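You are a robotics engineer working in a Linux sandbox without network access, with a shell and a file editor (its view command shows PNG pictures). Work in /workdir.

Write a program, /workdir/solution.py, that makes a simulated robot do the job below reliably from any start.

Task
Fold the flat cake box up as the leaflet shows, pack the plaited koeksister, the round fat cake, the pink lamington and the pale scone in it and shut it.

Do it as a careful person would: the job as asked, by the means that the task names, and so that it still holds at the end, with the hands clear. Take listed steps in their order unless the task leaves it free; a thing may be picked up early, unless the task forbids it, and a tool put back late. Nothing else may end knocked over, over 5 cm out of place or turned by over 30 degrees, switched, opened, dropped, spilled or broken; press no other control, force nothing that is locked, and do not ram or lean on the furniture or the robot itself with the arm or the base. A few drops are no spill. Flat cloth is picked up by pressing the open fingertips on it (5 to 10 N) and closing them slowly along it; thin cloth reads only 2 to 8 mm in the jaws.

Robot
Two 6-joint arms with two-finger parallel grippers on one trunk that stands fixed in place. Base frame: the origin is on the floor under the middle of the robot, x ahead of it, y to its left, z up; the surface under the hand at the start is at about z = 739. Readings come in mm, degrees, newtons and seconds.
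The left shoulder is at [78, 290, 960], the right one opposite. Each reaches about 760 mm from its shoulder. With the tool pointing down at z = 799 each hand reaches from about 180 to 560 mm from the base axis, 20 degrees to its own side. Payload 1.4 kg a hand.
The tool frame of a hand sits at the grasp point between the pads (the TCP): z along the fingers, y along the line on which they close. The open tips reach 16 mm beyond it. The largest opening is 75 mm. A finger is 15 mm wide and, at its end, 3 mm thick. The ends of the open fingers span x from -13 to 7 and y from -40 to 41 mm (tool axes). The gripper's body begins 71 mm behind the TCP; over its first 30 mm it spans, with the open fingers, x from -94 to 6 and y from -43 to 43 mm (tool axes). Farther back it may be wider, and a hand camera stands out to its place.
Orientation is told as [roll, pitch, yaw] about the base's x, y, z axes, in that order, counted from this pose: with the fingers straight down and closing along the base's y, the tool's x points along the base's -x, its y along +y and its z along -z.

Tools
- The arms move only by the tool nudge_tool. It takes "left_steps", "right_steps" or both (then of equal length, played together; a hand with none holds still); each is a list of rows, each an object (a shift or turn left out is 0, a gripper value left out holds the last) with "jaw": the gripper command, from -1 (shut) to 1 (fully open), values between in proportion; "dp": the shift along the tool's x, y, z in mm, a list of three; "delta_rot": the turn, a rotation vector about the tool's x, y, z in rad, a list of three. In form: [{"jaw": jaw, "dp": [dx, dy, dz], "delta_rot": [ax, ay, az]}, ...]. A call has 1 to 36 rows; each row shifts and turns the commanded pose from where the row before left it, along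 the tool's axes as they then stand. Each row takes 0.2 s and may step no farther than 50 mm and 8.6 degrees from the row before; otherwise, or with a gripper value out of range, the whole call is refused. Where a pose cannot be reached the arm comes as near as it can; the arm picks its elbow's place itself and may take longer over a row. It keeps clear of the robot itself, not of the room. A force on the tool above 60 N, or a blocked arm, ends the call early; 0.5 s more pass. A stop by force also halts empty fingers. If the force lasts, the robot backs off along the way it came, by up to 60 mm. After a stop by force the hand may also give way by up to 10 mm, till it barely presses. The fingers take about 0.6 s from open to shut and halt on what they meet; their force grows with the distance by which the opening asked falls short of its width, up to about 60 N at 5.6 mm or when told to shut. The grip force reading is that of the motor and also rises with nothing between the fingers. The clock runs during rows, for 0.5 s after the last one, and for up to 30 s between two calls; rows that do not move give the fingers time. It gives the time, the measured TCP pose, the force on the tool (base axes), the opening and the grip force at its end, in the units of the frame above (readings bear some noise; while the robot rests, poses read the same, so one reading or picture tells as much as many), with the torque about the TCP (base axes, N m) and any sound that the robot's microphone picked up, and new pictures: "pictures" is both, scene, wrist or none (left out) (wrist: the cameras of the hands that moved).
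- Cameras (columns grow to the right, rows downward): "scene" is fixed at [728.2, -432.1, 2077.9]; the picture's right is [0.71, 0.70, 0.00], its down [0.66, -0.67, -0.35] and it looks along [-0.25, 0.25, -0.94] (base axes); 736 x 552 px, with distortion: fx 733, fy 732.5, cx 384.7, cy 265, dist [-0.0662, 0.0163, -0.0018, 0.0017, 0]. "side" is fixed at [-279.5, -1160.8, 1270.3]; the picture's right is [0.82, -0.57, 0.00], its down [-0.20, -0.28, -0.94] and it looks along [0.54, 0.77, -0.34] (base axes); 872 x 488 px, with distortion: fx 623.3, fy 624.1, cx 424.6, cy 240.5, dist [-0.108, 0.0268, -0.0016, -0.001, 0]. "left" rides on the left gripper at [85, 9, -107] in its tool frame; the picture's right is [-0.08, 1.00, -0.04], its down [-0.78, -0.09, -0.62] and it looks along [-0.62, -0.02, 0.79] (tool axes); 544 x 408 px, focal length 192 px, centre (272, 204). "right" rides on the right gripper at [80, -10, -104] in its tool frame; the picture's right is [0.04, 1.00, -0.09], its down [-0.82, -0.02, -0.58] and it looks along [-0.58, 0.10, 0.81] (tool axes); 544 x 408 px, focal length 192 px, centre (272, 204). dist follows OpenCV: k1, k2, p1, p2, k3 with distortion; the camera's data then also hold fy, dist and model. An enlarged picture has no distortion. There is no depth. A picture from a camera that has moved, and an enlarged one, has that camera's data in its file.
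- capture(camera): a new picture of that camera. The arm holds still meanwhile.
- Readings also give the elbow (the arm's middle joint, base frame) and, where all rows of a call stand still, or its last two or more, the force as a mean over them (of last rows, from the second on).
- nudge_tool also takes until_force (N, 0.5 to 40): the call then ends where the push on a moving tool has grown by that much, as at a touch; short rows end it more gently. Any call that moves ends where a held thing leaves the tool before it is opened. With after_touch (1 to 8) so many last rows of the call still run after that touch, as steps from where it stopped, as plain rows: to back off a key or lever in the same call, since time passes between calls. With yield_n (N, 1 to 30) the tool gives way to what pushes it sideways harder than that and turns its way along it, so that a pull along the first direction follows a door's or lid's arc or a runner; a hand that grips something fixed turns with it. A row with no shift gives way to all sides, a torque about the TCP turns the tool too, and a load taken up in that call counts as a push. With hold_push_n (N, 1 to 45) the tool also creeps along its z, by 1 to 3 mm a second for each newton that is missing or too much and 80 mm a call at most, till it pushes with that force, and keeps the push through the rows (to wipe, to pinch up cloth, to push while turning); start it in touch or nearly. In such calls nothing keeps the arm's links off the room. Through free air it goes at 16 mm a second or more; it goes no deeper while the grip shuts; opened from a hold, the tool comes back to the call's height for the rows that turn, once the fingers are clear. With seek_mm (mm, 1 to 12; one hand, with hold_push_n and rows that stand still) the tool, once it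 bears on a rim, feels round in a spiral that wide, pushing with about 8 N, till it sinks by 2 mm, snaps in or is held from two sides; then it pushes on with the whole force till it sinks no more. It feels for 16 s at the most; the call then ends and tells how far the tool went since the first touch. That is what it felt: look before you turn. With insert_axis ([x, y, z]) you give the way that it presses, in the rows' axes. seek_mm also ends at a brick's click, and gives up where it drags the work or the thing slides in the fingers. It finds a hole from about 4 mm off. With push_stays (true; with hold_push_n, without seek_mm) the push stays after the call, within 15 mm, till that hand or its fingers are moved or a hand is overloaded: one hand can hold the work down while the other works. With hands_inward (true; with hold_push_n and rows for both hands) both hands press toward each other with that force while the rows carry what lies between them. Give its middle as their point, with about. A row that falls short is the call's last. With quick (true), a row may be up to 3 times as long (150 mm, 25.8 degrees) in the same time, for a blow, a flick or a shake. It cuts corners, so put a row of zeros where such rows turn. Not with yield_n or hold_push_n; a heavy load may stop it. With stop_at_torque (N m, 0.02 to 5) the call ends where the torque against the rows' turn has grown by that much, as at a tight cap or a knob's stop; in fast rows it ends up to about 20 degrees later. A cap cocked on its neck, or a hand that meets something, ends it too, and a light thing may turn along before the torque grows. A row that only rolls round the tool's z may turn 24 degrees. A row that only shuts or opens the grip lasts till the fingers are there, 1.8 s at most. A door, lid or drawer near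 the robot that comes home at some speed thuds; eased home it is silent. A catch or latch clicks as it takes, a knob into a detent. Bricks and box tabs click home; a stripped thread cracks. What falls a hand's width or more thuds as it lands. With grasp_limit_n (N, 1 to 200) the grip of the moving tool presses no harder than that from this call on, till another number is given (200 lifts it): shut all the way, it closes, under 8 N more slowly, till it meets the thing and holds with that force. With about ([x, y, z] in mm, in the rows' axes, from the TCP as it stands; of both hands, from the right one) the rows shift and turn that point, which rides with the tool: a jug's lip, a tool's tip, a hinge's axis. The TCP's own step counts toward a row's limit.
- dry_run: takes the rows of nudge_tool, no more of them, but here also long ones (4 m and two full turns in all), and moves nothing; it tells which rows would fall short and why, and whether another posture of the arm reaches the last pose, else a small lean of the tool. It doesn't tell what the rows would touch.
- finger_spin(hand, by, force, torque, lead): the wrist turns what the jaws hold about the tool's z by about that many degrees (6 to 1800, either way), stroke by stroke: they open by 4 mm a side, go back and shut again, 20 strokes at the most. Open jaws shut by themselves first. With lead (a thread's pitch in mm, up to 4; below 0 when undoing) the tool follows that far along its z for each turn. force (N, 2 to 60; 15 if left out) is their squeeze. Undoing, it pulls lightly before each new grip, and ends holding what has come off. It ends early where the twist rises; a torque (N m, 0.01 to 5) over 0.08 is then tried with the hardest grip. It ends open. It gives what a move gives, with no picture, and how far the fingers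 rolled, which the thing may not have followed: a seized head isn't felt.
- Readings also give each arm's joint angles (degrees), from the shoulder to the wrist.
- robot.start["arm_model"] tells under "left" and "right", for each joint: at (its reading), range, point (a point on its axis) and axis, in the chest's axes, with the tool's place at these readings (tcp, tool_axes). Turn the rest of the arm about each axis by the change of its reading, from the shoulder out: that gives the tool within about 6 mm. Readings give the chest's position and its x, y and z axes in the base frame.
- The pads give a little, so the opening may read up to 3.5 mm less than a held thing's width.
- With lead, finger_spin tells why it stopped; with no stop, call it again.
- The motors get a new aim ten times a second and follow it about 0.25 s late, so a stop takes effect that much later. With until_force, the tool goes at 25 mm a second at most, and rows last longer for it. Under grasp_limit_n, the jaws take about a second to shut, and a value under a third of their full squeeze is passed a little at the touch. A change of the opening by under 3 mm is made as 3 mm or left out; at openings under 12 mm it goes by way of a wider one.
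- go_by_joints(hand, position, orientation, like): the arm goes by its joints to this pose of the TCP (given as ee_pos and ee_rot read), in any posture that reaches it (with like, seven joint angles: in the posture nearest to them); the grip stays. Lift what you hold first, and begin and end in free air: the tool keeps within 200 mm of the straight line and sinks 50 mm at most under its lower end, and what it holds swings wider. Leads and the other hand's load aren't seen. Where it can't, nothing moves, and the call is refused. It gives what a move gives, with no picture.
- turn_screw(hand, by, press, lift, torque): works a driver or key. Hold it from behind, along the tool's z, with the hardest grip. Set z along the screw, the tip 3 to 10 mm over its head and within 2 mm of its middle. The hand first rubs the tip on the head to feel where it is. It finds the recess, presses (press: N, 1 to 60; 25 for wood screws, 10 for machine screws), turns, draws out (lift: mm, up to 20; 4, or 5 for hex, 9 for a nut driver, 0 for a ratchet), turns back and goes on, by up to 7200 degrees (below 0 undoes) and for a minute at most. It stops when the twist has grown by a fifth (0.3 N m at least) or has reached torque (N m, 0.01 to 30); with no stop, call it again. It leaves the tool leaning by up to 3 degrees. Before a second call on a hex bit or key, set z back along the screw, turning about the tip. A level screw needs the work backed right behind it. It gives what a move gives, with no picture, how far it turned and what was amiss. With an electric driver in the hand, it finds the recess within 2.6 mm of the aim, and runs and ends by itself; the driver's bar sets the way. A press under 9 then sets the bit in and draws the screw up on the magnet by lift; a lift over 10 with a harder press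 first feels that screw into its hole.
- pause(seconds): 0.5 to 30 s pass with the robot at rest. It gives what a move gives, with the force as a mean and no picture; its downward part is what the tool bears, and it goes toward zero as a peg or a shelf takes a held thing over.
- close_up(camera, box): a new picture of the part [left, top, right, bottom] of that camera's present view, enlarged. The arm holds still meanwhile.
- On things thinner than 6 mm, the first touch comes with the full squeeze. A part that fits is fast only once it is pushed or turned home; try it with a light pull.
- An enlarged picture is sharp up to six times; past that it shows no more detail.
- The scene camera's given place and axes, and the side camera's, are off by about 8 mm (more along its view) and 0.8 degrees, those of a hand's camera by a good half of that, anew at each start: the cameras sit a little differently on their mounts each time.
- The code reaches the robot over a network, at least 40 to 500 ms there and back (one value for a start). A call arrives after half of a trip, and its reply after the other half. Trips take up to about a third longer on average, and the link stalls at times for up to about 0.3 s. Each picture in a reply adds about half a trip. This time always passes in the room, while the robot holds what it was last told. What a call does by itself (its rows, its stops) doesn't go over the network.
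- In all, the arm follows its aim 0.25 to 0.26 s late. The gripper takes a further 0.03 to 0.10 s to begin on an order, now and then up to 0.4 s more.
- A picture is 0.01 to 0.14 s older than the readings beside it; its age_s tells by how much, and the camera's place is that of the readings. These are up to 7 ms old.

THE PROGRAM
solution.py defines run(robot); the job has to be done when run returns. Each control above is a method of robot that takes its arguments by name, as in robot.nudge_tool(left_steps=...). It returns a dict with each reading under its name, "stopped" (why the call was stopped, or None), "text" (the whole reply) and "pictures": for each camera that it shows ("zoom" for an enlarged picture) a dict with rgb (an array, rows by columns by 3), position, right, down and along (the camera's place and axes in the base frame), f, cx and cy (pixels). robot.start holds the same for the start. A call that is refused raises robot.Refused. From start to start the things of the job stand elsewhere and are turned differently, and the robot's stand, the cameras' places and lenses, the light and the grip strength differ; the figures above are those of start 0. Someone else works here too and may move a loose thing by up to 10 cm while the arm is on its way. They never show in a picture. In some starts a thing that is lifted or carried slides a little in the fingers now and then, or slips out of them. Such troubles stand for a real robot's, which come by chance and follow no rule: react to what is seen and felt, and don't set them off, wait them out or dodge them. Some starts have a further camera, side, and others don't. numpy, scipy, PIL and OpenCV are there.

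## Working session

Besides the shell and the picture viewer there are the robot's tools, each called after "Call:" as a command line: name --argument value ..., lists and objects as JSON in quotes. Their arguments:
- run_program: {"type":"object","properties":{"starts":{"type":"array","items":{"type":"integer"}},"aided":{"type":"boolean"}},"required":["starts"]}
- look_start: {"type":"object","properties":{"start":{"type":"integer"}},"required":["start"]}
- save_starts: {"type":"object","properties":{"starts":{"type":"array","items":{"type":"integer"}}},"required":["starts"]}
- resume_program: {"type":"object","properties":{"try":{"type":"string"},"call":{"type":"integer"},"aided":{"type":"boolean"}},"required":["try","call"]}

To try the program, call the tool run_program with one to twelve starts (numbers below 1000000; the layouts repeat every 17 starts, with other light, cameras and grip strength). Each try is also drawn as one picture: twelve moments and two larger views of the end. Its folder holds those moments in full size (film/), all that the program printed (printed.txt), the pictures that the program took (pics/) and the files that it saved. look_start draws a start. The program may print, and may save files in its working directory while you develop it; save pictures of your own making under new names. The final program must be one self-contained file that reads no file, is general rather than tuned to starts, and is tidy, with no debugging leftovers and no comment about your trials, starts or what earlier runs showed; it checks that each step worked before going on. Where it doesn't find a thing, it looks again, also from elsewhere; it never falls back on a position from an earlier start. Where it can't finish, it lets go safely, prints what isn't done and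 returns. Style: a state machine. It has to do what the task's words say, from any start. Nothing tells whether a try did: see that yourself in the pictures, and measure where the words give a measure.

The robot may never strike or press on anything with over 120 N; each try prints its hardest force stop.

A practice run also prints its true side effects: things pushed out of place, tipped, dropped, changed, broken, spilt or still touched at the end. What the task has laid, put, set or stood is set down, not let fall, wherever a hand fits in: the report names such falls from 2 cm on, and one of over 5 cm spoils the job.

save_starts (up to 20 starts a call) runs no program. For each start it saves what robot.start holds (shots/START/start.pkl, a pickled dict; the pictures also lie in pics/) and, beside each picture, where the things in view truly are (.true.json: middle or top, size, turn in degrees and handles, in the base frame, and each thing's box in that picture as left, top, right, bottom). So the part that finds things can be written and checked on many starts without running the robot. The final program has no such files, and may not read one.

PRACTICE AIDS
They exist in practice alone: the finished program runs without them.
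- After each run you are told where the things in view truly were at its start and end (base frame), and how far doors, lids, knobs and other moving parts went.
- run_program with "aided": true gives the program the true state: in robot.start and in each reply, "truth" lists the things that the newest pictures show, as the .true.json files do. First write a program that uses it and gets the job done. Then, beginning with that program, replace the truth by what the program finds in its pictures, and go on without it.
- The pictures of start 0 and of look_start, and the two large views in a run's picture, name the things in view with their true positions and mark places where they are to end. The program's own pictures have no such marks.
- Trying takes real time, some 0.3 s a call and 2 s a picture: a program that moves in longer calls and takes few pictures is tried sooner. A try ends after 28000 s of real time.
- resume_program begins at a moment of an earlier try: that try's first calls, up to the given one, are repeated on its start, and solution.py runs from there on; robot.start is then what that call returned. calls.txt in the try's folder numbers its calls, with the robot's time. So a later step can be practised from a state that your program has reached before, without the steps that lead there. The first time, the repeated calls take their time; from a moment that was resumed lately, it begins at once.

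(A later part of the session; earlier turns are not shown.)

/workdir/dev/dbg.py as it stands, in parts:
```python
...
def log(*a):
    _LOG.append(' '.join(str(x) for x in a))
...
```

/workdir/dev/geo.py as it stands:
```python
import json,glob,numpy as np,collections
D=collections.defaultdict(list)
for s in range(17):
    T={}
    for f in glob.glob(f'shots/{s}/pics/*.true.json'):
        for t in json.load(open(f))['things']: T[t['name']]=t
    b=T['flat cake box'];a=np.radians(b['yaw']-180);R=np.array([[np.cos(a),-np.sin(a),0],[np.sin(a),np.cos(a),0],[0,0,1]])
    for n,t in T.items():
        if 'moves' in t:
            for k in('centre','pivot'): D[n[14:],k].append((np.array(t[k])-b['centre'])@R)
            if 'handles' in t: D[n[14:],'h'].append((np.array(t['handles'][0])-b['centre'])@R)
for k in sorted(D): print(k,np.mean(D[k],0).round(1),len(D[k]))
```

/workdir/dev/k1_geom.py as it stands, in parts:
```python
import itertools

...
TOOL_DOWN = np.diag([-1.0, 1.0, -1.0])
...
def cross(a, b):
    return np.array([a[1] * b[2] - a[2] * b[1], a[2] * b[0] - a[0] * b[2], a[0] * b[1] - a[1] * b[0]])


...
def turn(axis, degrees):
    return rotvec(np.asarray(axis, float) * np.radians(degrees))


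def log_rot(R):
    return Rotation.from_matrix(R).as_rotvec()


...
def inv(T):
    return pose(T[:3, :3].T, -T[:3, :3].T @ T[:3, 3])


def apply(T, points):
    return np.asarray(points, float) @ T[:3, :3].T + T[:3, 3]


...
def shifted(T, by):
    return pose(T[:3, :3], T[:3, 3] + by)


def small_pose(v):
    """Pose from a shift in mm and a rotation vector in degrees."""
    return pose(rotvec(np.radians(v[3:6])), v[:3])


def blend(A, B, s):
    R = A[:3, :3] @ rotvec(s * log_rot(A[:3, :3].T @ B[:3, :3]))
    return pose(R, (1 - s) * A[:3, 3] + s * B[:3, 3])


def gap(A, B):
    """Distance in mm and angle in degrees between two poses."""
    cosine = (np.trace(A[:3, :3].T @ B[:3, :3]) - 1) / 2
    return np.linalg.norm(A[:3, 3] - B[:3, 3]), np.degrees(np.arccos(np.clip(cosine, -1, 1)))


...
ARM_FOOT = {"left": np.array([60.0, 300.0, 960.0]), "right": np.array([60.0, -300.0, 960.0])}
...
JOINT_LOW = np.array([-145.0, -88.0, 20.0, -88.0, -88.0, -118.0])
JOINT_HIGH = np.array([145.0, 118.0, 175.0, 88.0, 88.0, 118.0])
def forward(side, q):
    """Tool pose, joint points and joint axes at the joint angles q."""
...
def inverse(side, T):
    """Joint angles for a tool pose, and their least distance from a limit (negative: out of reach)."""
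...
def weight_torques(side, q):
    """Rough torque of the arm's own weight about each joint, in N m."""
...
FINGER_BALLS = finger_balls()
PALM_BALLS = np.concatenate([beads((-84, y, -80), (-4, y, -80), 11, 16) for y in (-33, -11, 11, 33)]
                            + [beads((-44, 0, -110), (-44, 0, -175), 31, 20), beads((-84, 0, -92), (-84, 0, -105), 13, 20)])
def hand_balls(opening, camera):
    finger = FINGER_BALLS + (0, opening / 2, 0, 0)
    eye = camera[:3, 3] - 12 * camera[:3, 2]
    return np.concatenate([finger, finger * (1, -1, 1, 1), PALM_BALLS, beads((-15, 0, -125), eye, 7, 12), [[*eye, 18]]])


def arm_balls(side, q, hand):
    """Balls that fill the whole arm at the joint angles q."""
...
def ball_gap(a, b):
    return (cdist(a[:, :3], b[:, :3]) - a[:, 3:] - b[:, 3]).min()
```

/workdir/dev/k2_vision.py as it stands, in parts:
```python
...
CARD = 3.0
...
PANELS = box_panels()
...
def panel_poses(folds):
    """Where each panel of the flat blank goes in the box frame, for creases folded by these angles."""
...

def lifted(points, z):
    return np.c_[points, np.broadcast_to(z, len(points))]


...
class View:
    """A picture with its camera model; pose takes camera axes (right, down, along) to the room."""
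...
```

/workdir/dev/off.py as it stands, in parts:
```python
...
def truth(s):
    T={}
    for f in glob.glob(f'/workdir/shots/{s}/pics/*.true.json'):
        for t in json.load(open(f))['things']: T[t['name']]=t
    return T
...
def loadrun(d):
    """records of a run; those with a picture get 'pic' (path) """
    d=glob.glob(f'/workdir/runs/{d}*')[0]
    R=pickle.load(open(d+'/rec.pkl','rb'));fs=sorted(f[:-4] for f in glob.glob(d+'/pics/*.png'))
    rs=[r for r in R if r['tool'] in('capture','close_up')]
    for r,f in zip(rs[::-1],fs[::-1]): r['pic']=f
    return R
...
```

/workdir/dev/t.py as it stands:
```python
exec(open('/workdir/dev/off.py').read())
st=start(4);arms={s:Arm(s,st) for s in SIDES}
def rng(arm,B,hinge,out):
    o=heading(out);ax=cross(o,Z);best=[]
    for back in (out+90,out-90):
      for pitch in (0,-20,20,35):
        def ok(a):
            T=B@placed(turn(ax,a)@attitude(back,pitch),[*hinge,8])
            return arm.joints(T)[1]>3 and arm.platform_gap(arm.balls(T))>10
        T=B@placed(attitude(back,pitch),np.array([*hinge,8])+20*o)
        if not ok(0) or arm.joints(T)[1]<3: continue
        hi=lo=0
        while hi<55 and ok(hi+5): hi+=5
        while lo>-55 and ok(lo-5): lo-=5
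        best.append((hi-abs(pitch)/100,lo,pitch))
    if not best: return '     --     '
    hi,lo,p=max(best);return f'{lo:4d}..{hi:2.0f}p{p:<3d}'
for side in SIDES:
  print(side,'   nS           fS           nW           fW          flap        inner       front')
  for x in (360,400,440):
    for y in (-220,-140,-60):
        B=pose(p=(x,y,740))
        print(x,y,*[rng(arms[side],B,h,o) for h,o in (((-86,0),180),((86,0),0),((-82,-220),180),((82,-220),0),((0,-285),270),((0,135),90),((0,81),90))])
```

View /workdir/pics/all_scene.png

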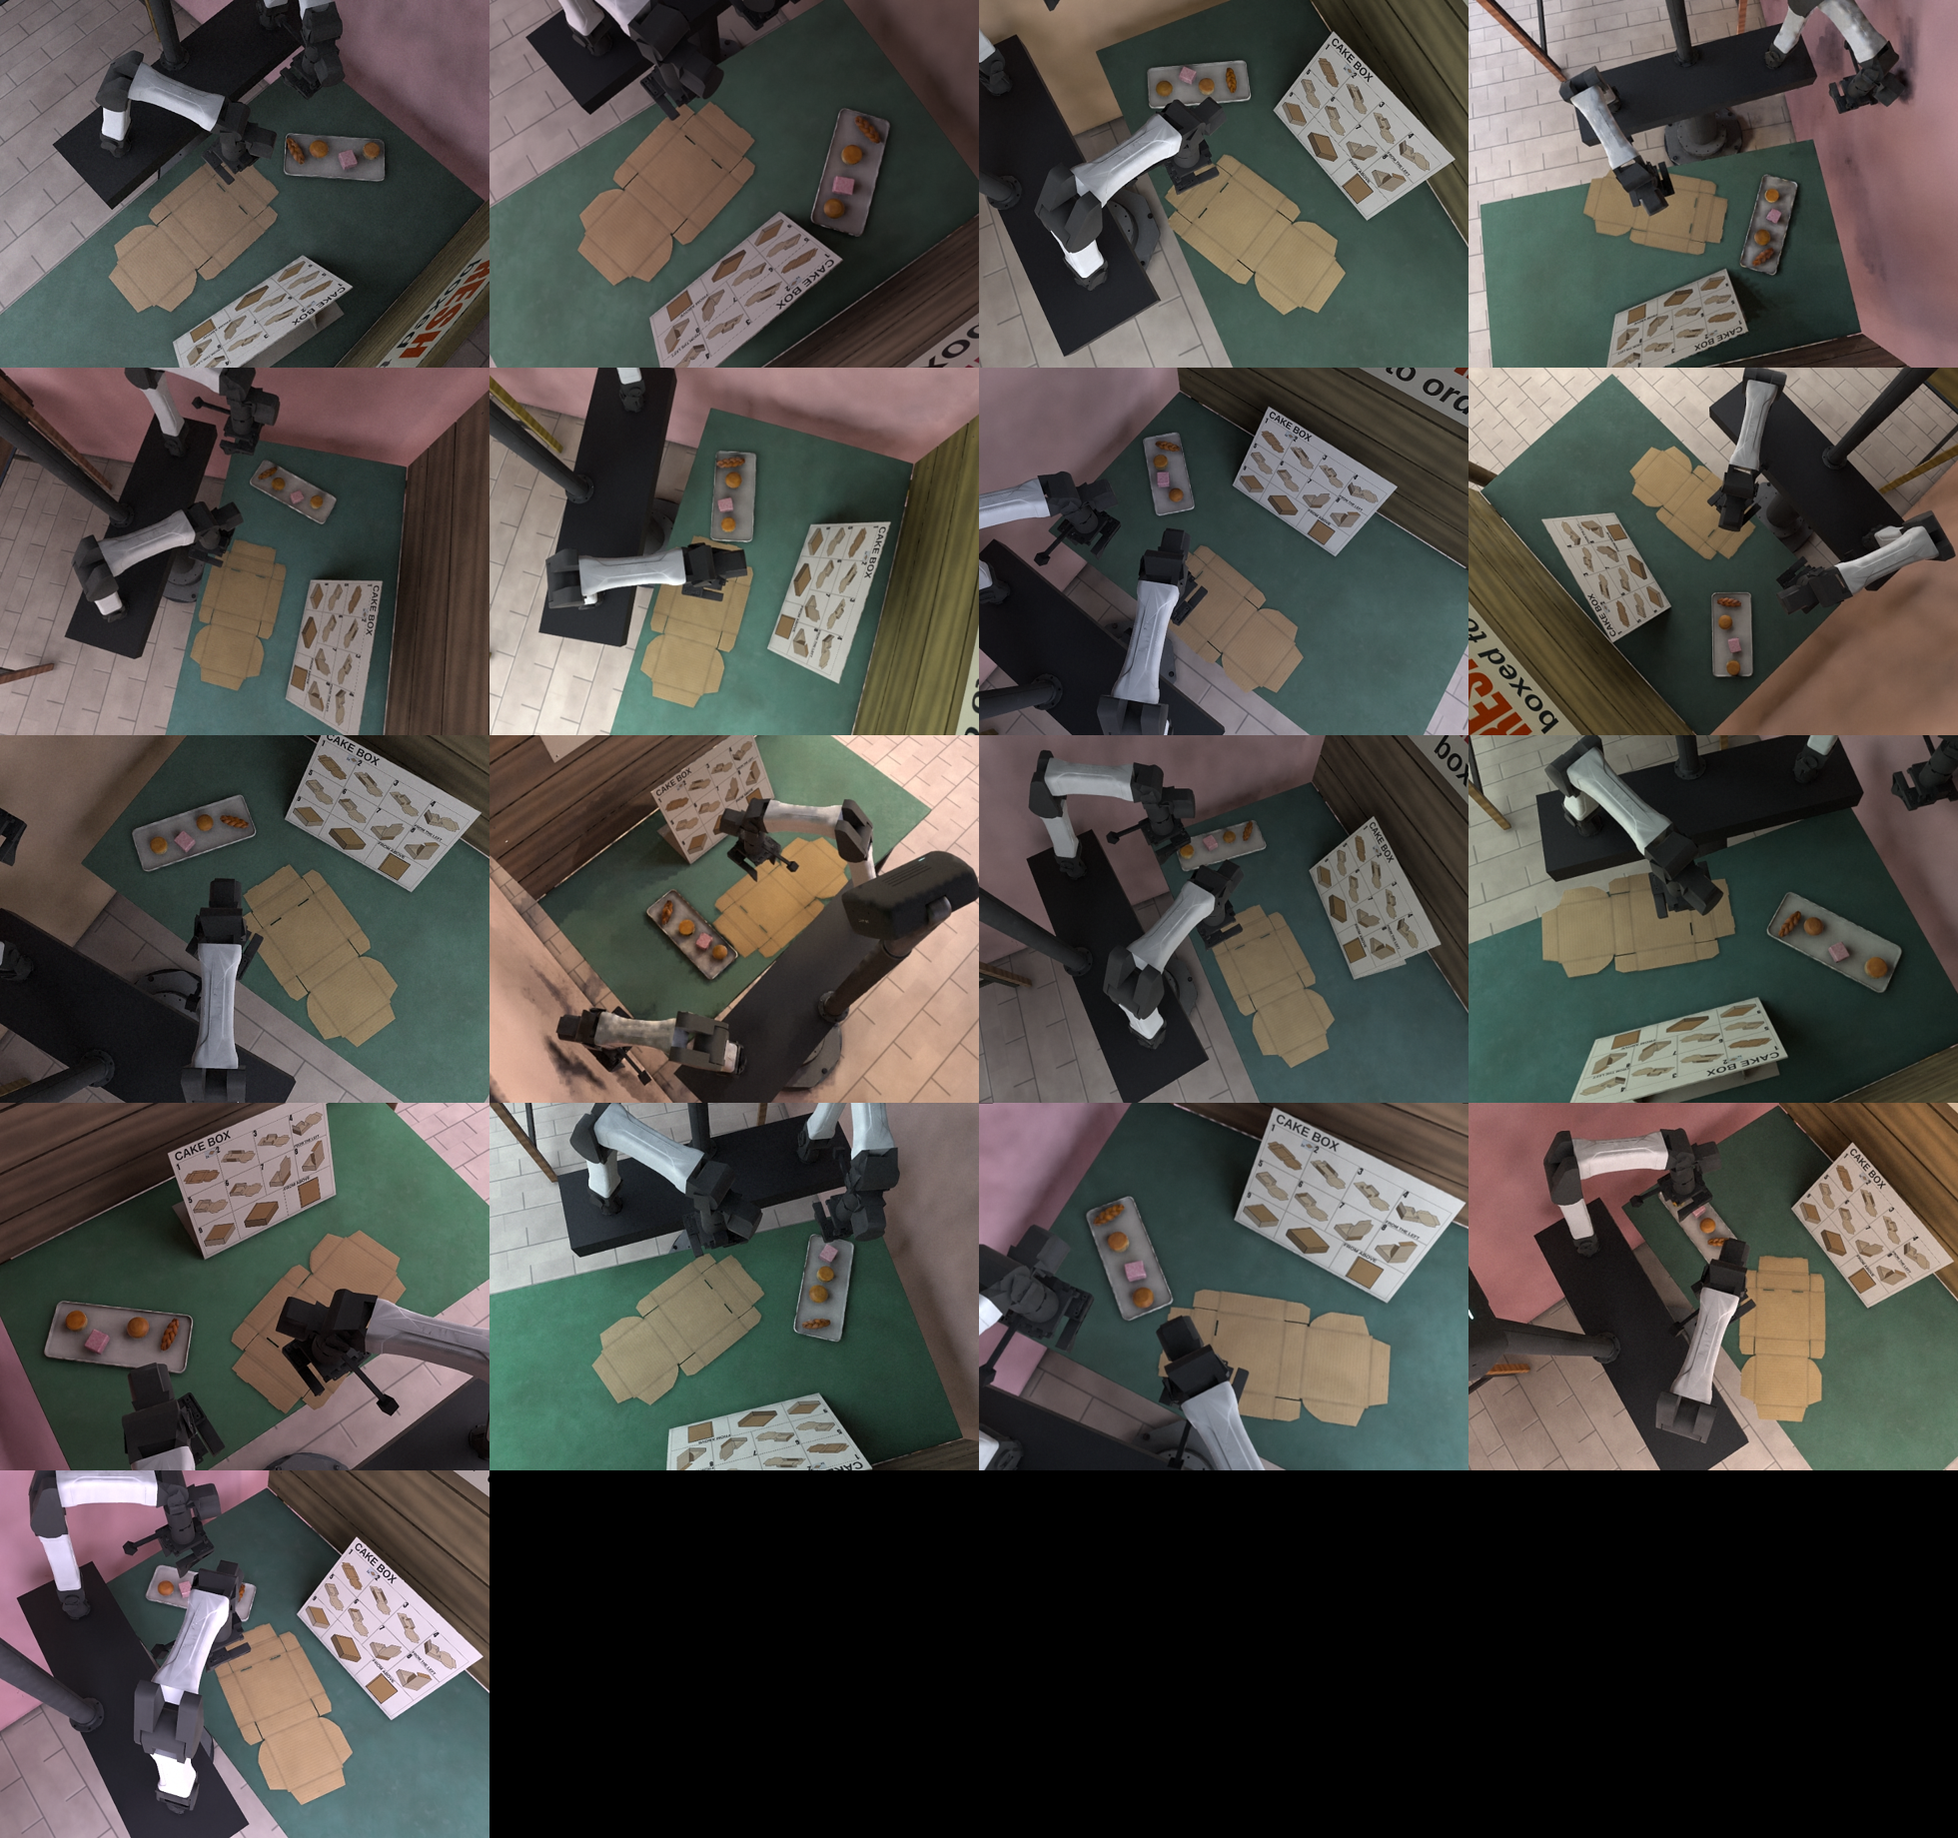

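```bash
cd /workdir && mkdir -p dev/old && cp dev/k3_motion.py dev/old/k3_v1.py && mv dev/e[1-7].py dev/base.py dev/geo.py dev/rect.py dev/t.py dev/p1.py dev/old/ && cat > dev/k3_motion.py <<'E'


# ---------------------------------------------------------------- moving the arms

SIDES = ("left", "right")
TIP = np.array([0.5, 0.0, 16.0])
FULL_OPENING, FULL_GRIP = 75.0, 200
JOINT_GIVE = np.degrees(1 / np.array([80.0, 80.0, 80.0, 12.0, 12.0, 11.0]))
JOINT_PLAY = np.array([0.17, 0.37, 0.25, 0.25, 0.27, 0.2])
PLATFORM_CORNER = np.array([168.0, 873.0])
ERROR_MEAN = np.r_[np.zeros(6), 0.05, 0.04, 0.45, 0.6, 0, 0, 0, 0, -0.8, 0, np.zeros(6)]
ERROR_SPREAD = np.r_[0.3, 0.7, 0.7, 2, 2, 3, 0.03, 0.03, 0.15, 0.3, 15, 15, 10, 0.4, 0.7, 1.5, 3, 3, 3, 0.35, 0.35, 0.35]

# A place on a hand's way: its true pose, its opening (None: as before), and the force with which a part of it pushes.
Step = namedtuple("Step", "pose opening force part", defaults=(None, (0, 0, 0), TIP))
Block = namedtuple("Block", "pose half")


class Trouble(Exception):
    """A step did not work out."""


def attitude(back, pitch=0.0, roll=0.0):
    """Tool axes with the camera side toward the bearing back; pitch swings the tips away from that side."""
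    return turn(Z, back + 180) @ TOOL_DOWN @ turn(X, roll) @ turn(Y, -pitch)


def placed(R, point, part=TIP):
    """The tool pose that puts this part of the hand at the point."""
    return pose(R, np.asarray(point, float) - R @ part)


def backed(T, distance):
    return shifted(T, -distance * T[:3, 2])


def block_gap(balls, blocks):
    if not blocks:
        return np.inf
    poses, halves = map(np.array, zip(*blocks))
    over = np.abs((balls[None, :, :3] - poses[:, None, :3, 3]) @ poses[:, :3, :3]) - halves[:, None]
    return (np.linalg.norm(np.maximum(over, 0), axis=2) + np.minimum(over.max(2), 0) - balls[:, 3]).min()


class Arm:
    """One arm: what it reads, what it was last told, and how its readings differ from the truth."""

    def __init__(self, side, reply):
        self.side = side
        self.note(reply)
        self.opening = FULL_OPENING
        self.play, self.droop = JOINT_PLAY, np.zeros(6)
        self.halt()
        self.lens = View(reply["pictures"][side])
        self.told_mount = inv(self.reading) @ self.lens.told
        self.set_errors(np.zeros(len(ERROR_SPREAD)))

    def set_errors(self, errors):
        """Joint offsets, sag of the joints, and misplacement of the arm's foot and of its camera."""
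        self.errors = errors
        values = ERROR_MEAN + errors * ERROR_SPREAD
        self.offsets, self.sag = values[:6], np.r_[0, values[6:10], 0]
        self.foot = pose(p=ARM_FOOT[self.side]) @ small_pose(values[10:16]) @ pose(p=-ARM_FOOT[self.side])
        self.mount = self.told_mount @ small_pose(values[16:22])

    def note(self, reply):
        R = Rotation.from_euler("xyz", reply[self.side + "_ee_rot"], degrees=True).as_matrix() @ TOOL_DOWN
        self.reading = pose(R, reply[self.side + "_ee_pos"])
        self.q = inverse(self.side, self.reading)[0]
        self.force = np.array(reply[self.side + "_wrist_force"], float)
        self.width, self.grip = reply[self.side + "_width"], reply[self.side + "_grasp_force"]

    def halt(self):
        """After a stop, the motors aim at where they are."""
        self.command, self.aim, self.lead = self.reading, self.q, np.zeros(6)

    def true(self, q, load=0.0):
        """The true pose of the tool at these joint readings."""
        return self.foot @ forward(self.side, q + self.offsets + self.sag * (weight_torques(self.side, q) - load))[0]

    @property
    def pose(self):
        return self.true(self.q, (self.aim - self.q) / JOINT_GIVE)

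    def joints(self, step):
        """The joint readings to aim at for a step, and their least distance from a limit."""
        true = inv(self.foot) @ step.pose
        q, margin = inverse(self.side, true)
        aim = q - self.offsets - self.sag * weight_torques(self.side, q)
        if np.any(step.force):
            _, points, axes = forward(self.side, q)
            aim += (JOINT_GIVE + self.sag) * (np.cross(axes, apply(true, step.part) - points) @ step.force) / 1000
        spare = min((aim - JOINT_LOW).min(), (JOINT_HIGH - aim).min())
        return aim, spare if margin > -6 else min(spare, margin)

    def row(self, aim, opening):
        """The row that takes the joints to aim, leading each by what its friction holds back."""
        self.lead = np.clip(self.lead + 1.5 * (aim - self.aim), self.droop - self.play, self.droop + self.play)
        command = forward(self.side, aim + self.lead)[0]
        step = inv(self.command) @ command
        self.command, self.aim, self.opening = command, aim, opening
        return {"dp": step[:3, 3].tolist(), "delta_rot": log_rot(step[:3, :3]).tolist(),
                "jaw": float(np.clip(2 * opening / FULL_OPENING - 1, -1, 1))}

    def balls(self, q, opening):
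        true = q + self.offsets + self.sag * weight_torques(self.side, q)
        balls = arm_balls(self.side, true, hand_balls(opening, self.mount))
        return np.c_[apply(self.foot, balls[:, :3]), balls[:, 3]]

    def platform_gap(self, balls):
        """How far the arm, beyond its upper link, keeps from the plate that the arms stand on."""
        over = apply(inv(self.foot), balls[:-8, :3])[:, ::2] - PLATFORM_CORNER
        return (np.linalg.norm(np.maximum(over, 0), axis=1) + np.minimum(over.max(1), 0) - balls[:-8, 3]).min()


class Rig:
    """Both arms and the cameras."""

    def __init__(self, robot):
        self.robot = robot
        self.reply = robot.start
        self.arms = {side: Arm(side, robot.start) for side in SIDES}
        self.left, self.right = self.arms["left"], self.arms["right"]

    def other(self, arm):
        return self.left if arm is self.right else self.right

    def call(self, tool, **arguments):
        self.reply = getattr(self.robot, tool)(**arguments)
        if "left_ee_pos" in self.reply:
            for arm in self.arms.values():
                arm.note(self.reply)
        return self.reply

    def play(self, arm, stops, speed, rest=0, **options):
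        """Take an arm through stops (six joints and the opening), at no more than speed mm a row."""
        path = [np.r_[arm.aim, arm.opening]]
        for stop in stops:
            fine = np.linspace(path[-1], stop, 9)
            poses = [forward(arm.side, q)[0] for q in fine]
            costs = np.cumsum([0] + [max(np.divide(gap(a, b), (speed, min(7.2, speed / 2)))) + 1e-6
                                     for a, b in zip(poses, poses[1:])])
            shares = np.interp(np.linspace(0, costs[-1], int(costs[-1]) + 2)[1:], costs, np.linspace(0, 1, 9))
            path += list(fine[0] + shares[:, None] * (stop - fine[0]))
        path = path[1:] + path[-1:] * rest
        for first in range(0, len(path), 36):
            rows = [arm.row(stop[:6], stop[6]) for stop in path[first:first + 36]]
            reply = self.call("nudge_tool", **{arm.side + "_steps": rows}, **options)
            if reply["stopped"] or "out of reach" in reply["text"]:
                arm.halt()
                raise Trouble("the %s arm stopped: %s" % (arm.side, reply["stopped"] or "out of reach"))

    def move(self, arm, steps, speed=25.0, opening=None, rest=0, **options):
        """Take a hand through steps along straight lines; an opening given here holds from the start and for all."""
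        arm.opening = arm.opening if opening is None else opening
        stops = [np.r_[arm.aim, arm.opening]]
        for step in steps:
            aim, margin = arm.joints(step)
            if margin < -1.5:
                raise Trouble("the %s arm can't reach %s" % (arm.side, step.pose[:3, 3].round()))
            a, b = forward(arm.side, stops[-1])[0], forward(arm.side, aim)[0]
            count = int(max(np.divide(gap(a, b), (0.97 * speed, 0.97 * min(7.2, speed / 2))))) + 1
            goal = step.opening if opening is None and step.opening is not None else stops[-1][6]
            stops += [np.r_[inverse(arm.side, blend(a, b, s))[0], stops[-1][6] + s * (goal - stops[-1][6])]
                      for s in np.arange(1, count + 1) / count]
        self.play(arm, stops[1:] or stops, speed, rest, **options)

    def wait(self, seconds):
        self.call("pause", seconds=seconds)

    def look(self, camera, box=None):
        if box is None:
            view = View(self.call("capture", camera=camera)["pictures"][camera])
        else:
            view = View(self.call("close_up", camera=camera, box=[int(v) for v in box])["pictures"]["zoom"])
        if camera in SIDES:
            view.pose = self.arms[camera].pose @ self.arms[camera].mount
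        return view


class Room:
    """What the arms must keep clear of, and the ways round it."""

    MARGIN = 22.0

    def __init__(self, rig, box):
        self.rig, self.box = rig, box
        self.fixtures = []
        self.random = np.random.default_rng(0)

    def gauge(self, arm, opening, without=()):
        """A function that tells how far the arm, at given joints, is from everything but the named panels."""
        other = self.rig.other(arm)
        neighbour = other.balls(other.q, other.width)
        neighbour = neighbour[(neighbour[:, 3] > 6) | (np.arange(len(neighbour)) % 4 == 0)]
        blocks = self.fixtures + [block for name, block in self.box.blocks().items() if name not in without]

        def clearance(q):
            balls = arm.balls(q, opening)
            return min(block_gap(balls, blocks), (balls[:, 2] - balls[:, 3]).min() - self.box.pose[2, 3],
                       ball_gap(balls, neighbour) - 10, arm.platform_gap(balls) - 5)
        return clearance

    def detours(self, arm, start, goal):
        """Lists of joint stops between start and goal, the plainest first."""
        def raised(q, height):
            return inverse(arm.side, shifted(forward(arm.side, q)[0], height * Z))[0]

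        yield []
        for height in (35, 70, 120, 190):
            yield [raised((start + goal) / 2, height)]
            yield [raised(start, height)]
            yield [raised(goal, height)]
            yield [raised(start, height), raised(goal, height)]
        for _ in range(120):
            ends = [raised(q, self.random.uniform(0, 200)) for q in (start, goal)]
            yield [q + self.random.normal(0, (15, 15, 15, 25, 25, 20)) for q in ends]

    def route(self, arm, goal, opening):
        """Joint stops that lead to the goal; the margin tapers off toward ends that are close to something."""
        clearance = self.gauge(arm, opening)
        ends = np.array([clearance(arm.aim), clearance(goal)])
        best = (-np.inf, None)
        for vias in self.detours(arm, arm.aim, goal):
            stops = np.array([arm.aim, *(np.clip(q, JOINT_LOW + 2, JOINT_HIGH - 2) for q in vias), goal])
            lengths = np.cumsum([0, *np.linalg.norm(np.diff(stops, axis=0) * (6, 4, 5, 3, 3, 2), axis=1)])
            worst = np.inf
            for s in self.random.permutation(np.arange(8, lengths[-1], 16)):
                need = min(self.MARGIN, *(ends - 3 + 0.15 * np.maximum(np.array([s, lengths[-1] - s]) - 40, 0)))
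                worst = min(worst, clearance(np.array([np.interp(s, lengths, joint) for joint in stops.T])) - need)
                if worst <= best[0]:
                    break
            if worst > best[0]:
                best = (worst, stops[1:])
            if worst >= 0:
                break
        if best[0] < -10:
            raise Trouble("the %s arm finds no free way" % arm.side)
        return best[1]

    def go(self, arm, step, speed=42.0, **options):
        """Take a hand through free air to a step."""
        goal, margin = arm.joints(step)
        if margin < -1.5:
            raise Trouble("the %s arm can't reach %s" % (arm.side, step.pose[:3, 3].round()))
        stops = self.route(arm, goal, max(arm.width, step.opening or 0))
        arm.opening = arm.opening if step.opening is None else step.opening
        self.rig.play(arm, [np.r_[q, arm.opening] for q in stops], speed, **options)

    def ease(self, arm, steps, without=()):
        """How comfortably the arm can take these steps; below 0 it can't. The fingers may touch anything."""
        plans = [arm.joints(step) for step in steps]
        ease = min(margin for _, margin in plans)
        if ease < 0:
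            return ease - 100
        other = self.rig.other(arm)
        neighbour = other.balls(other.q, other.width)
        blocks = self.fixtures + [block for name, block in self.box.blocks().items() if name not in without]
        for step in steps:
            balls = arm.balls(arm.joints(Step(step.pose))[0], step.opening or 0)
            body = balls[2 * len(FINGER_BALLS):]
            ease = min(ease, arm.platform_gap(balls) - 12, ball_gap(balls, neighbour) - 12, 2 * block_gap(body, blocks) - 4,
                       2 * ((body[:, 2] - body[:, 3]).min() - self.box.pose[2, 3]) - 10)
        return ease
E
sed -i 's/^import itertools$/import itertools\nfrom collections import namedtuple/' dev/k1_geom.py
python3 - <<'E'
s=open('/workdir/dev/k2_vision.py').read()
s=s.replace('''def lifted(points, z):''','''class Box:
    """Where the box lies and how far each crease is folded."""

    def __init__(self, where):
        self.pose = where
        self.folds = dict.fromkeys(PANELS, 0.0)

    def frames(self):
        return {name: self.pose @ T for name, T in panel_poses(self.folds).items()}

    def blocks(self):
        blocks = {}
        for name, frame in self.frames().items():
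            low, high = PANELS[name][3].min(0), PANELS[name][3].max(0)
            blocks[name] = Block(frame @ pose(p=(*(low + high) / 2, CARD / 2)), np.r_[high - low, CARD] / 2)
        return blocks


def lifted(points, z):''')
open('/workdir/dev/k2_vision.py','w').write(s)
E
python3 - <<'E'
exec(open('/workdir/dev/off.py').read())
print(len(FINGER_BALLS),len(PALM_BALLS))
R=loadrun('020')
for r in R[:400]:
    if 'stop' in r['text'].lower(): print(r['text'][:600]);break
print(open('/workdir/runs/021_start4/log.txt').read()[:3500])
E
```

```text
97 35
#1 t1 l[-120.1 462.6 228.9] F[-4 1 -2] w0.0 g41 |box 428,-132,735 y1
#2 t4 r[-1. -50.3 27.7] F[-10 -1 3] w75.1 g0 |box 428,-132,735 y1
#3 t5 r[0.2 -49.2 1.9] F[0 -1 7] w74.8 g0 |box 428,-132,735 y1
#4 t8 r[-26.5 -80.1 2.4] F[3 3 6] w74.8 g0 |box 379,-190,735 y0
#5 t9 r[-26.2 -81. 30.5] F[0 -1 -1] w75.1 g0 |box 378,-190,735 y0
#6 t11 r[-1.2 -54. 2.2] F[0 -1 2] w74.8 g0 |box 378,-190,735 y0
#7 t13 r[-11.6 -64.7 2.5] F[0 2 2] w74.8 g0 |box 360,-205,735 y0
#8 t15 r[-12.6 -65.9 30.4] F[7 2 -2] w75.1 g0 |box 360,-205,735 y0
#9 t17 r[-1. -306. 31.5] F[3 -1 -2] w64.9 g0 |box 360,-205,735 y0
#10 t19 r[-0.3 -306.2 -0.9] F[-4 4 21] w64.9 g0 |box 360,-205,735 y0
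#11 t21 r[-0.3 -303.3 -1. ] F[0 0 21] w58.8 g7 |box 360,-206,735 y0
#12 t23 r[-1.4 -288. 9.3] F[1 1 19] w34.0 g0 |box 360,-207,735 y0
#13 t25 r[-2.9 -304.4 32.1] F[0 -1 -2] w74.8 g0 |box 360,-206,735 y0
#14 t26 r[-0.1 -304.9 31.8] F[-7 7 1] w64.6 g0 |box 360,-206,735 y0
#15 t28 r[-0.4 -306. -1. ] F[-3 3 21] w64.3 g0 |box 360,-206,735 y0
#16 t30 r[0.2 -302.1 -0.7] F[1 0 21] w59.5 g7 |box 360,-208,735 y0
#17 t33 r[-0.6 -286.6 9.4] F[0 2 20] w34.3 g0 |box 360,-209,735 y0 Fl12
#18 t35 r[-2.7 -303.8 33.6] F[1 1 -2] w74.8 g0 |box 360,-209,735 y0 Fl12
#19 t36 r[1.7 -299.9 41.2] F[-2 0 1] w74.8 g0 |box 360,-209,735 y0 Fl12
#20 t38 r[0.9 -301. -0.7] F[0 0 21] w74.5 g0 |box 360,-209,735 y0 Fl12
#21 t40 r[1.2 -295.2 -0.8] F[2 1 20] w65.6 g6 |box 360,-211,735 y0 Fl12
#22 t42 r[1.8 -293.4 -0.3] F[4 -5 21] w62.6 g12 |box 360,-211,735 y0 Fl12
#23 t44 r[1.2 -284.3 15.3] F[-4 0 22] w54.7 g11 |box 360,-211,735 y0 Fl58
#24 t46 r[-3.3 -293.2 41.1] F[1 -1 -4] w75.1 g0 |box 360,-210,735 y0 Fl26
#25 t47 r[-0.8 -296.5 49.8] F[-5 4 1] w75.1 g0 |box 360,-210,735 y0 Fl26
#26 t49 r[0.2 -297.9 -0.7] F[0 1 21] w74.8 g0 |box 360,-210,735 y0 Fl26
#27 t51 r[-0.1 -292.7 -0.9] F[-1 2 21] w66.6 g7 |box 361,-212,735 y0 Fl26
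#28 t53 r[-0.7 -280.7 14.4] F[-3 2 21] w50.7 g8 |box 361,-212,735 y0 Fl75
#29 t55 r[-3.2 -288.1 51.6] F[0 0 -3] w74.8 g0 |box 360,-212,735 y0 Fl35
#30 t57 r[-1.4 -301.2 11.1] F[2 -4 3] w37.7 g0 |box 360,-212,735 y0 Fl35
#31 t59 r[-0.7 -291.6 14.6] F[8 -9 -2] w2.4 g56 |box 362,-206,735 y-1 Fl58
#32 t62 r[-1. -282.9 15.8] F[1 0 5] w2.4 g29 |box 362,-206,735 y-1 Fl98
#33 t64 r[-4.7 -291.8 14.9] F[-6 7 1] w2.4 g29 |box 363,-210,735 y0 Fl60
#34 t66 r[-1.7 -318.8 61.3] F[-5 5 0] w49.6 g0 |box 363,-210,735 y0 Fl49
#35 t68 r[-0.3 -297.3 12.9] F[-6 3 2] w27.5 g0 |box 363,-210,735 y0 Fl49
#36 t70 r[-3.1 -290.2 13.3] F[7 -7 -1] w2.0 g56 |box 364,-209,735 y0 Fl59
#37 t72 r[-3.3 -281.7 14. ] F[3 -2 4] w2.4 g29 |box 364,-209,735 y0 Fl99
#38 t75 r[-2.3 -290.3 15.4] F[-8 8 2] w2.4 g30 |box 364,-210,735 y0 L1 Fl59
#39 t77 r[0.7 -316.7 61.6] F[-10 11 1] w50.3 g0 |box 364,-210,735 y0 Fl52
#40 t79 r[-1.6 -296.7 13.1] F[8 -8 -2] w26.2 g0 |box 364,-210,735 y0 Fl52
#41 t81 r[-3.5 -289.9 14.8] F[-8 8 2] w2.0 g55 |box 365,-211,735 y0 Fl59
#42 t83 r[-3.5 -280.8 15.5] F[1 -2 5] w2.4 g29 |box 366,-212,735 y0 Fl99
#43 t86 r[-2. -291.8 14.4] F[-7 6 1] w2.4 g30 |box 366,-209,735 y0 Fl60
#44 t88 r[-1. -317.3 60.6] F[-10 11 1] w50.7 g0 |box 366,-209,735 y0 Fl54
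hold 5
#45 t90 r[0.2 -295.4 13.8] F[6 -6 -2] w24.5 g0 |box 366,-209,735 y0 Fl54
#46 t92 r[-2.9 -289.6 13. ] F[0 0 -1] w2.4 g30 |box 367,-210,735 y0 Fl59
#47 t94 r[-2.4 -280.9 13.9] F[0 -1 5] w2.4 g29 |box 367,-210,735 y0 Fl99
#48 t100 |box 367,-210,735 y0 Fl99
#49 t103 r[-3.6 -291. 14.2] F[-4 5 2] w2.4 g29 |box 368,-209,735 y0 Fl60
#50 t105 r[-1.4 -317. 61.6] F[-5 5 1] w49.6 g0 |box
```

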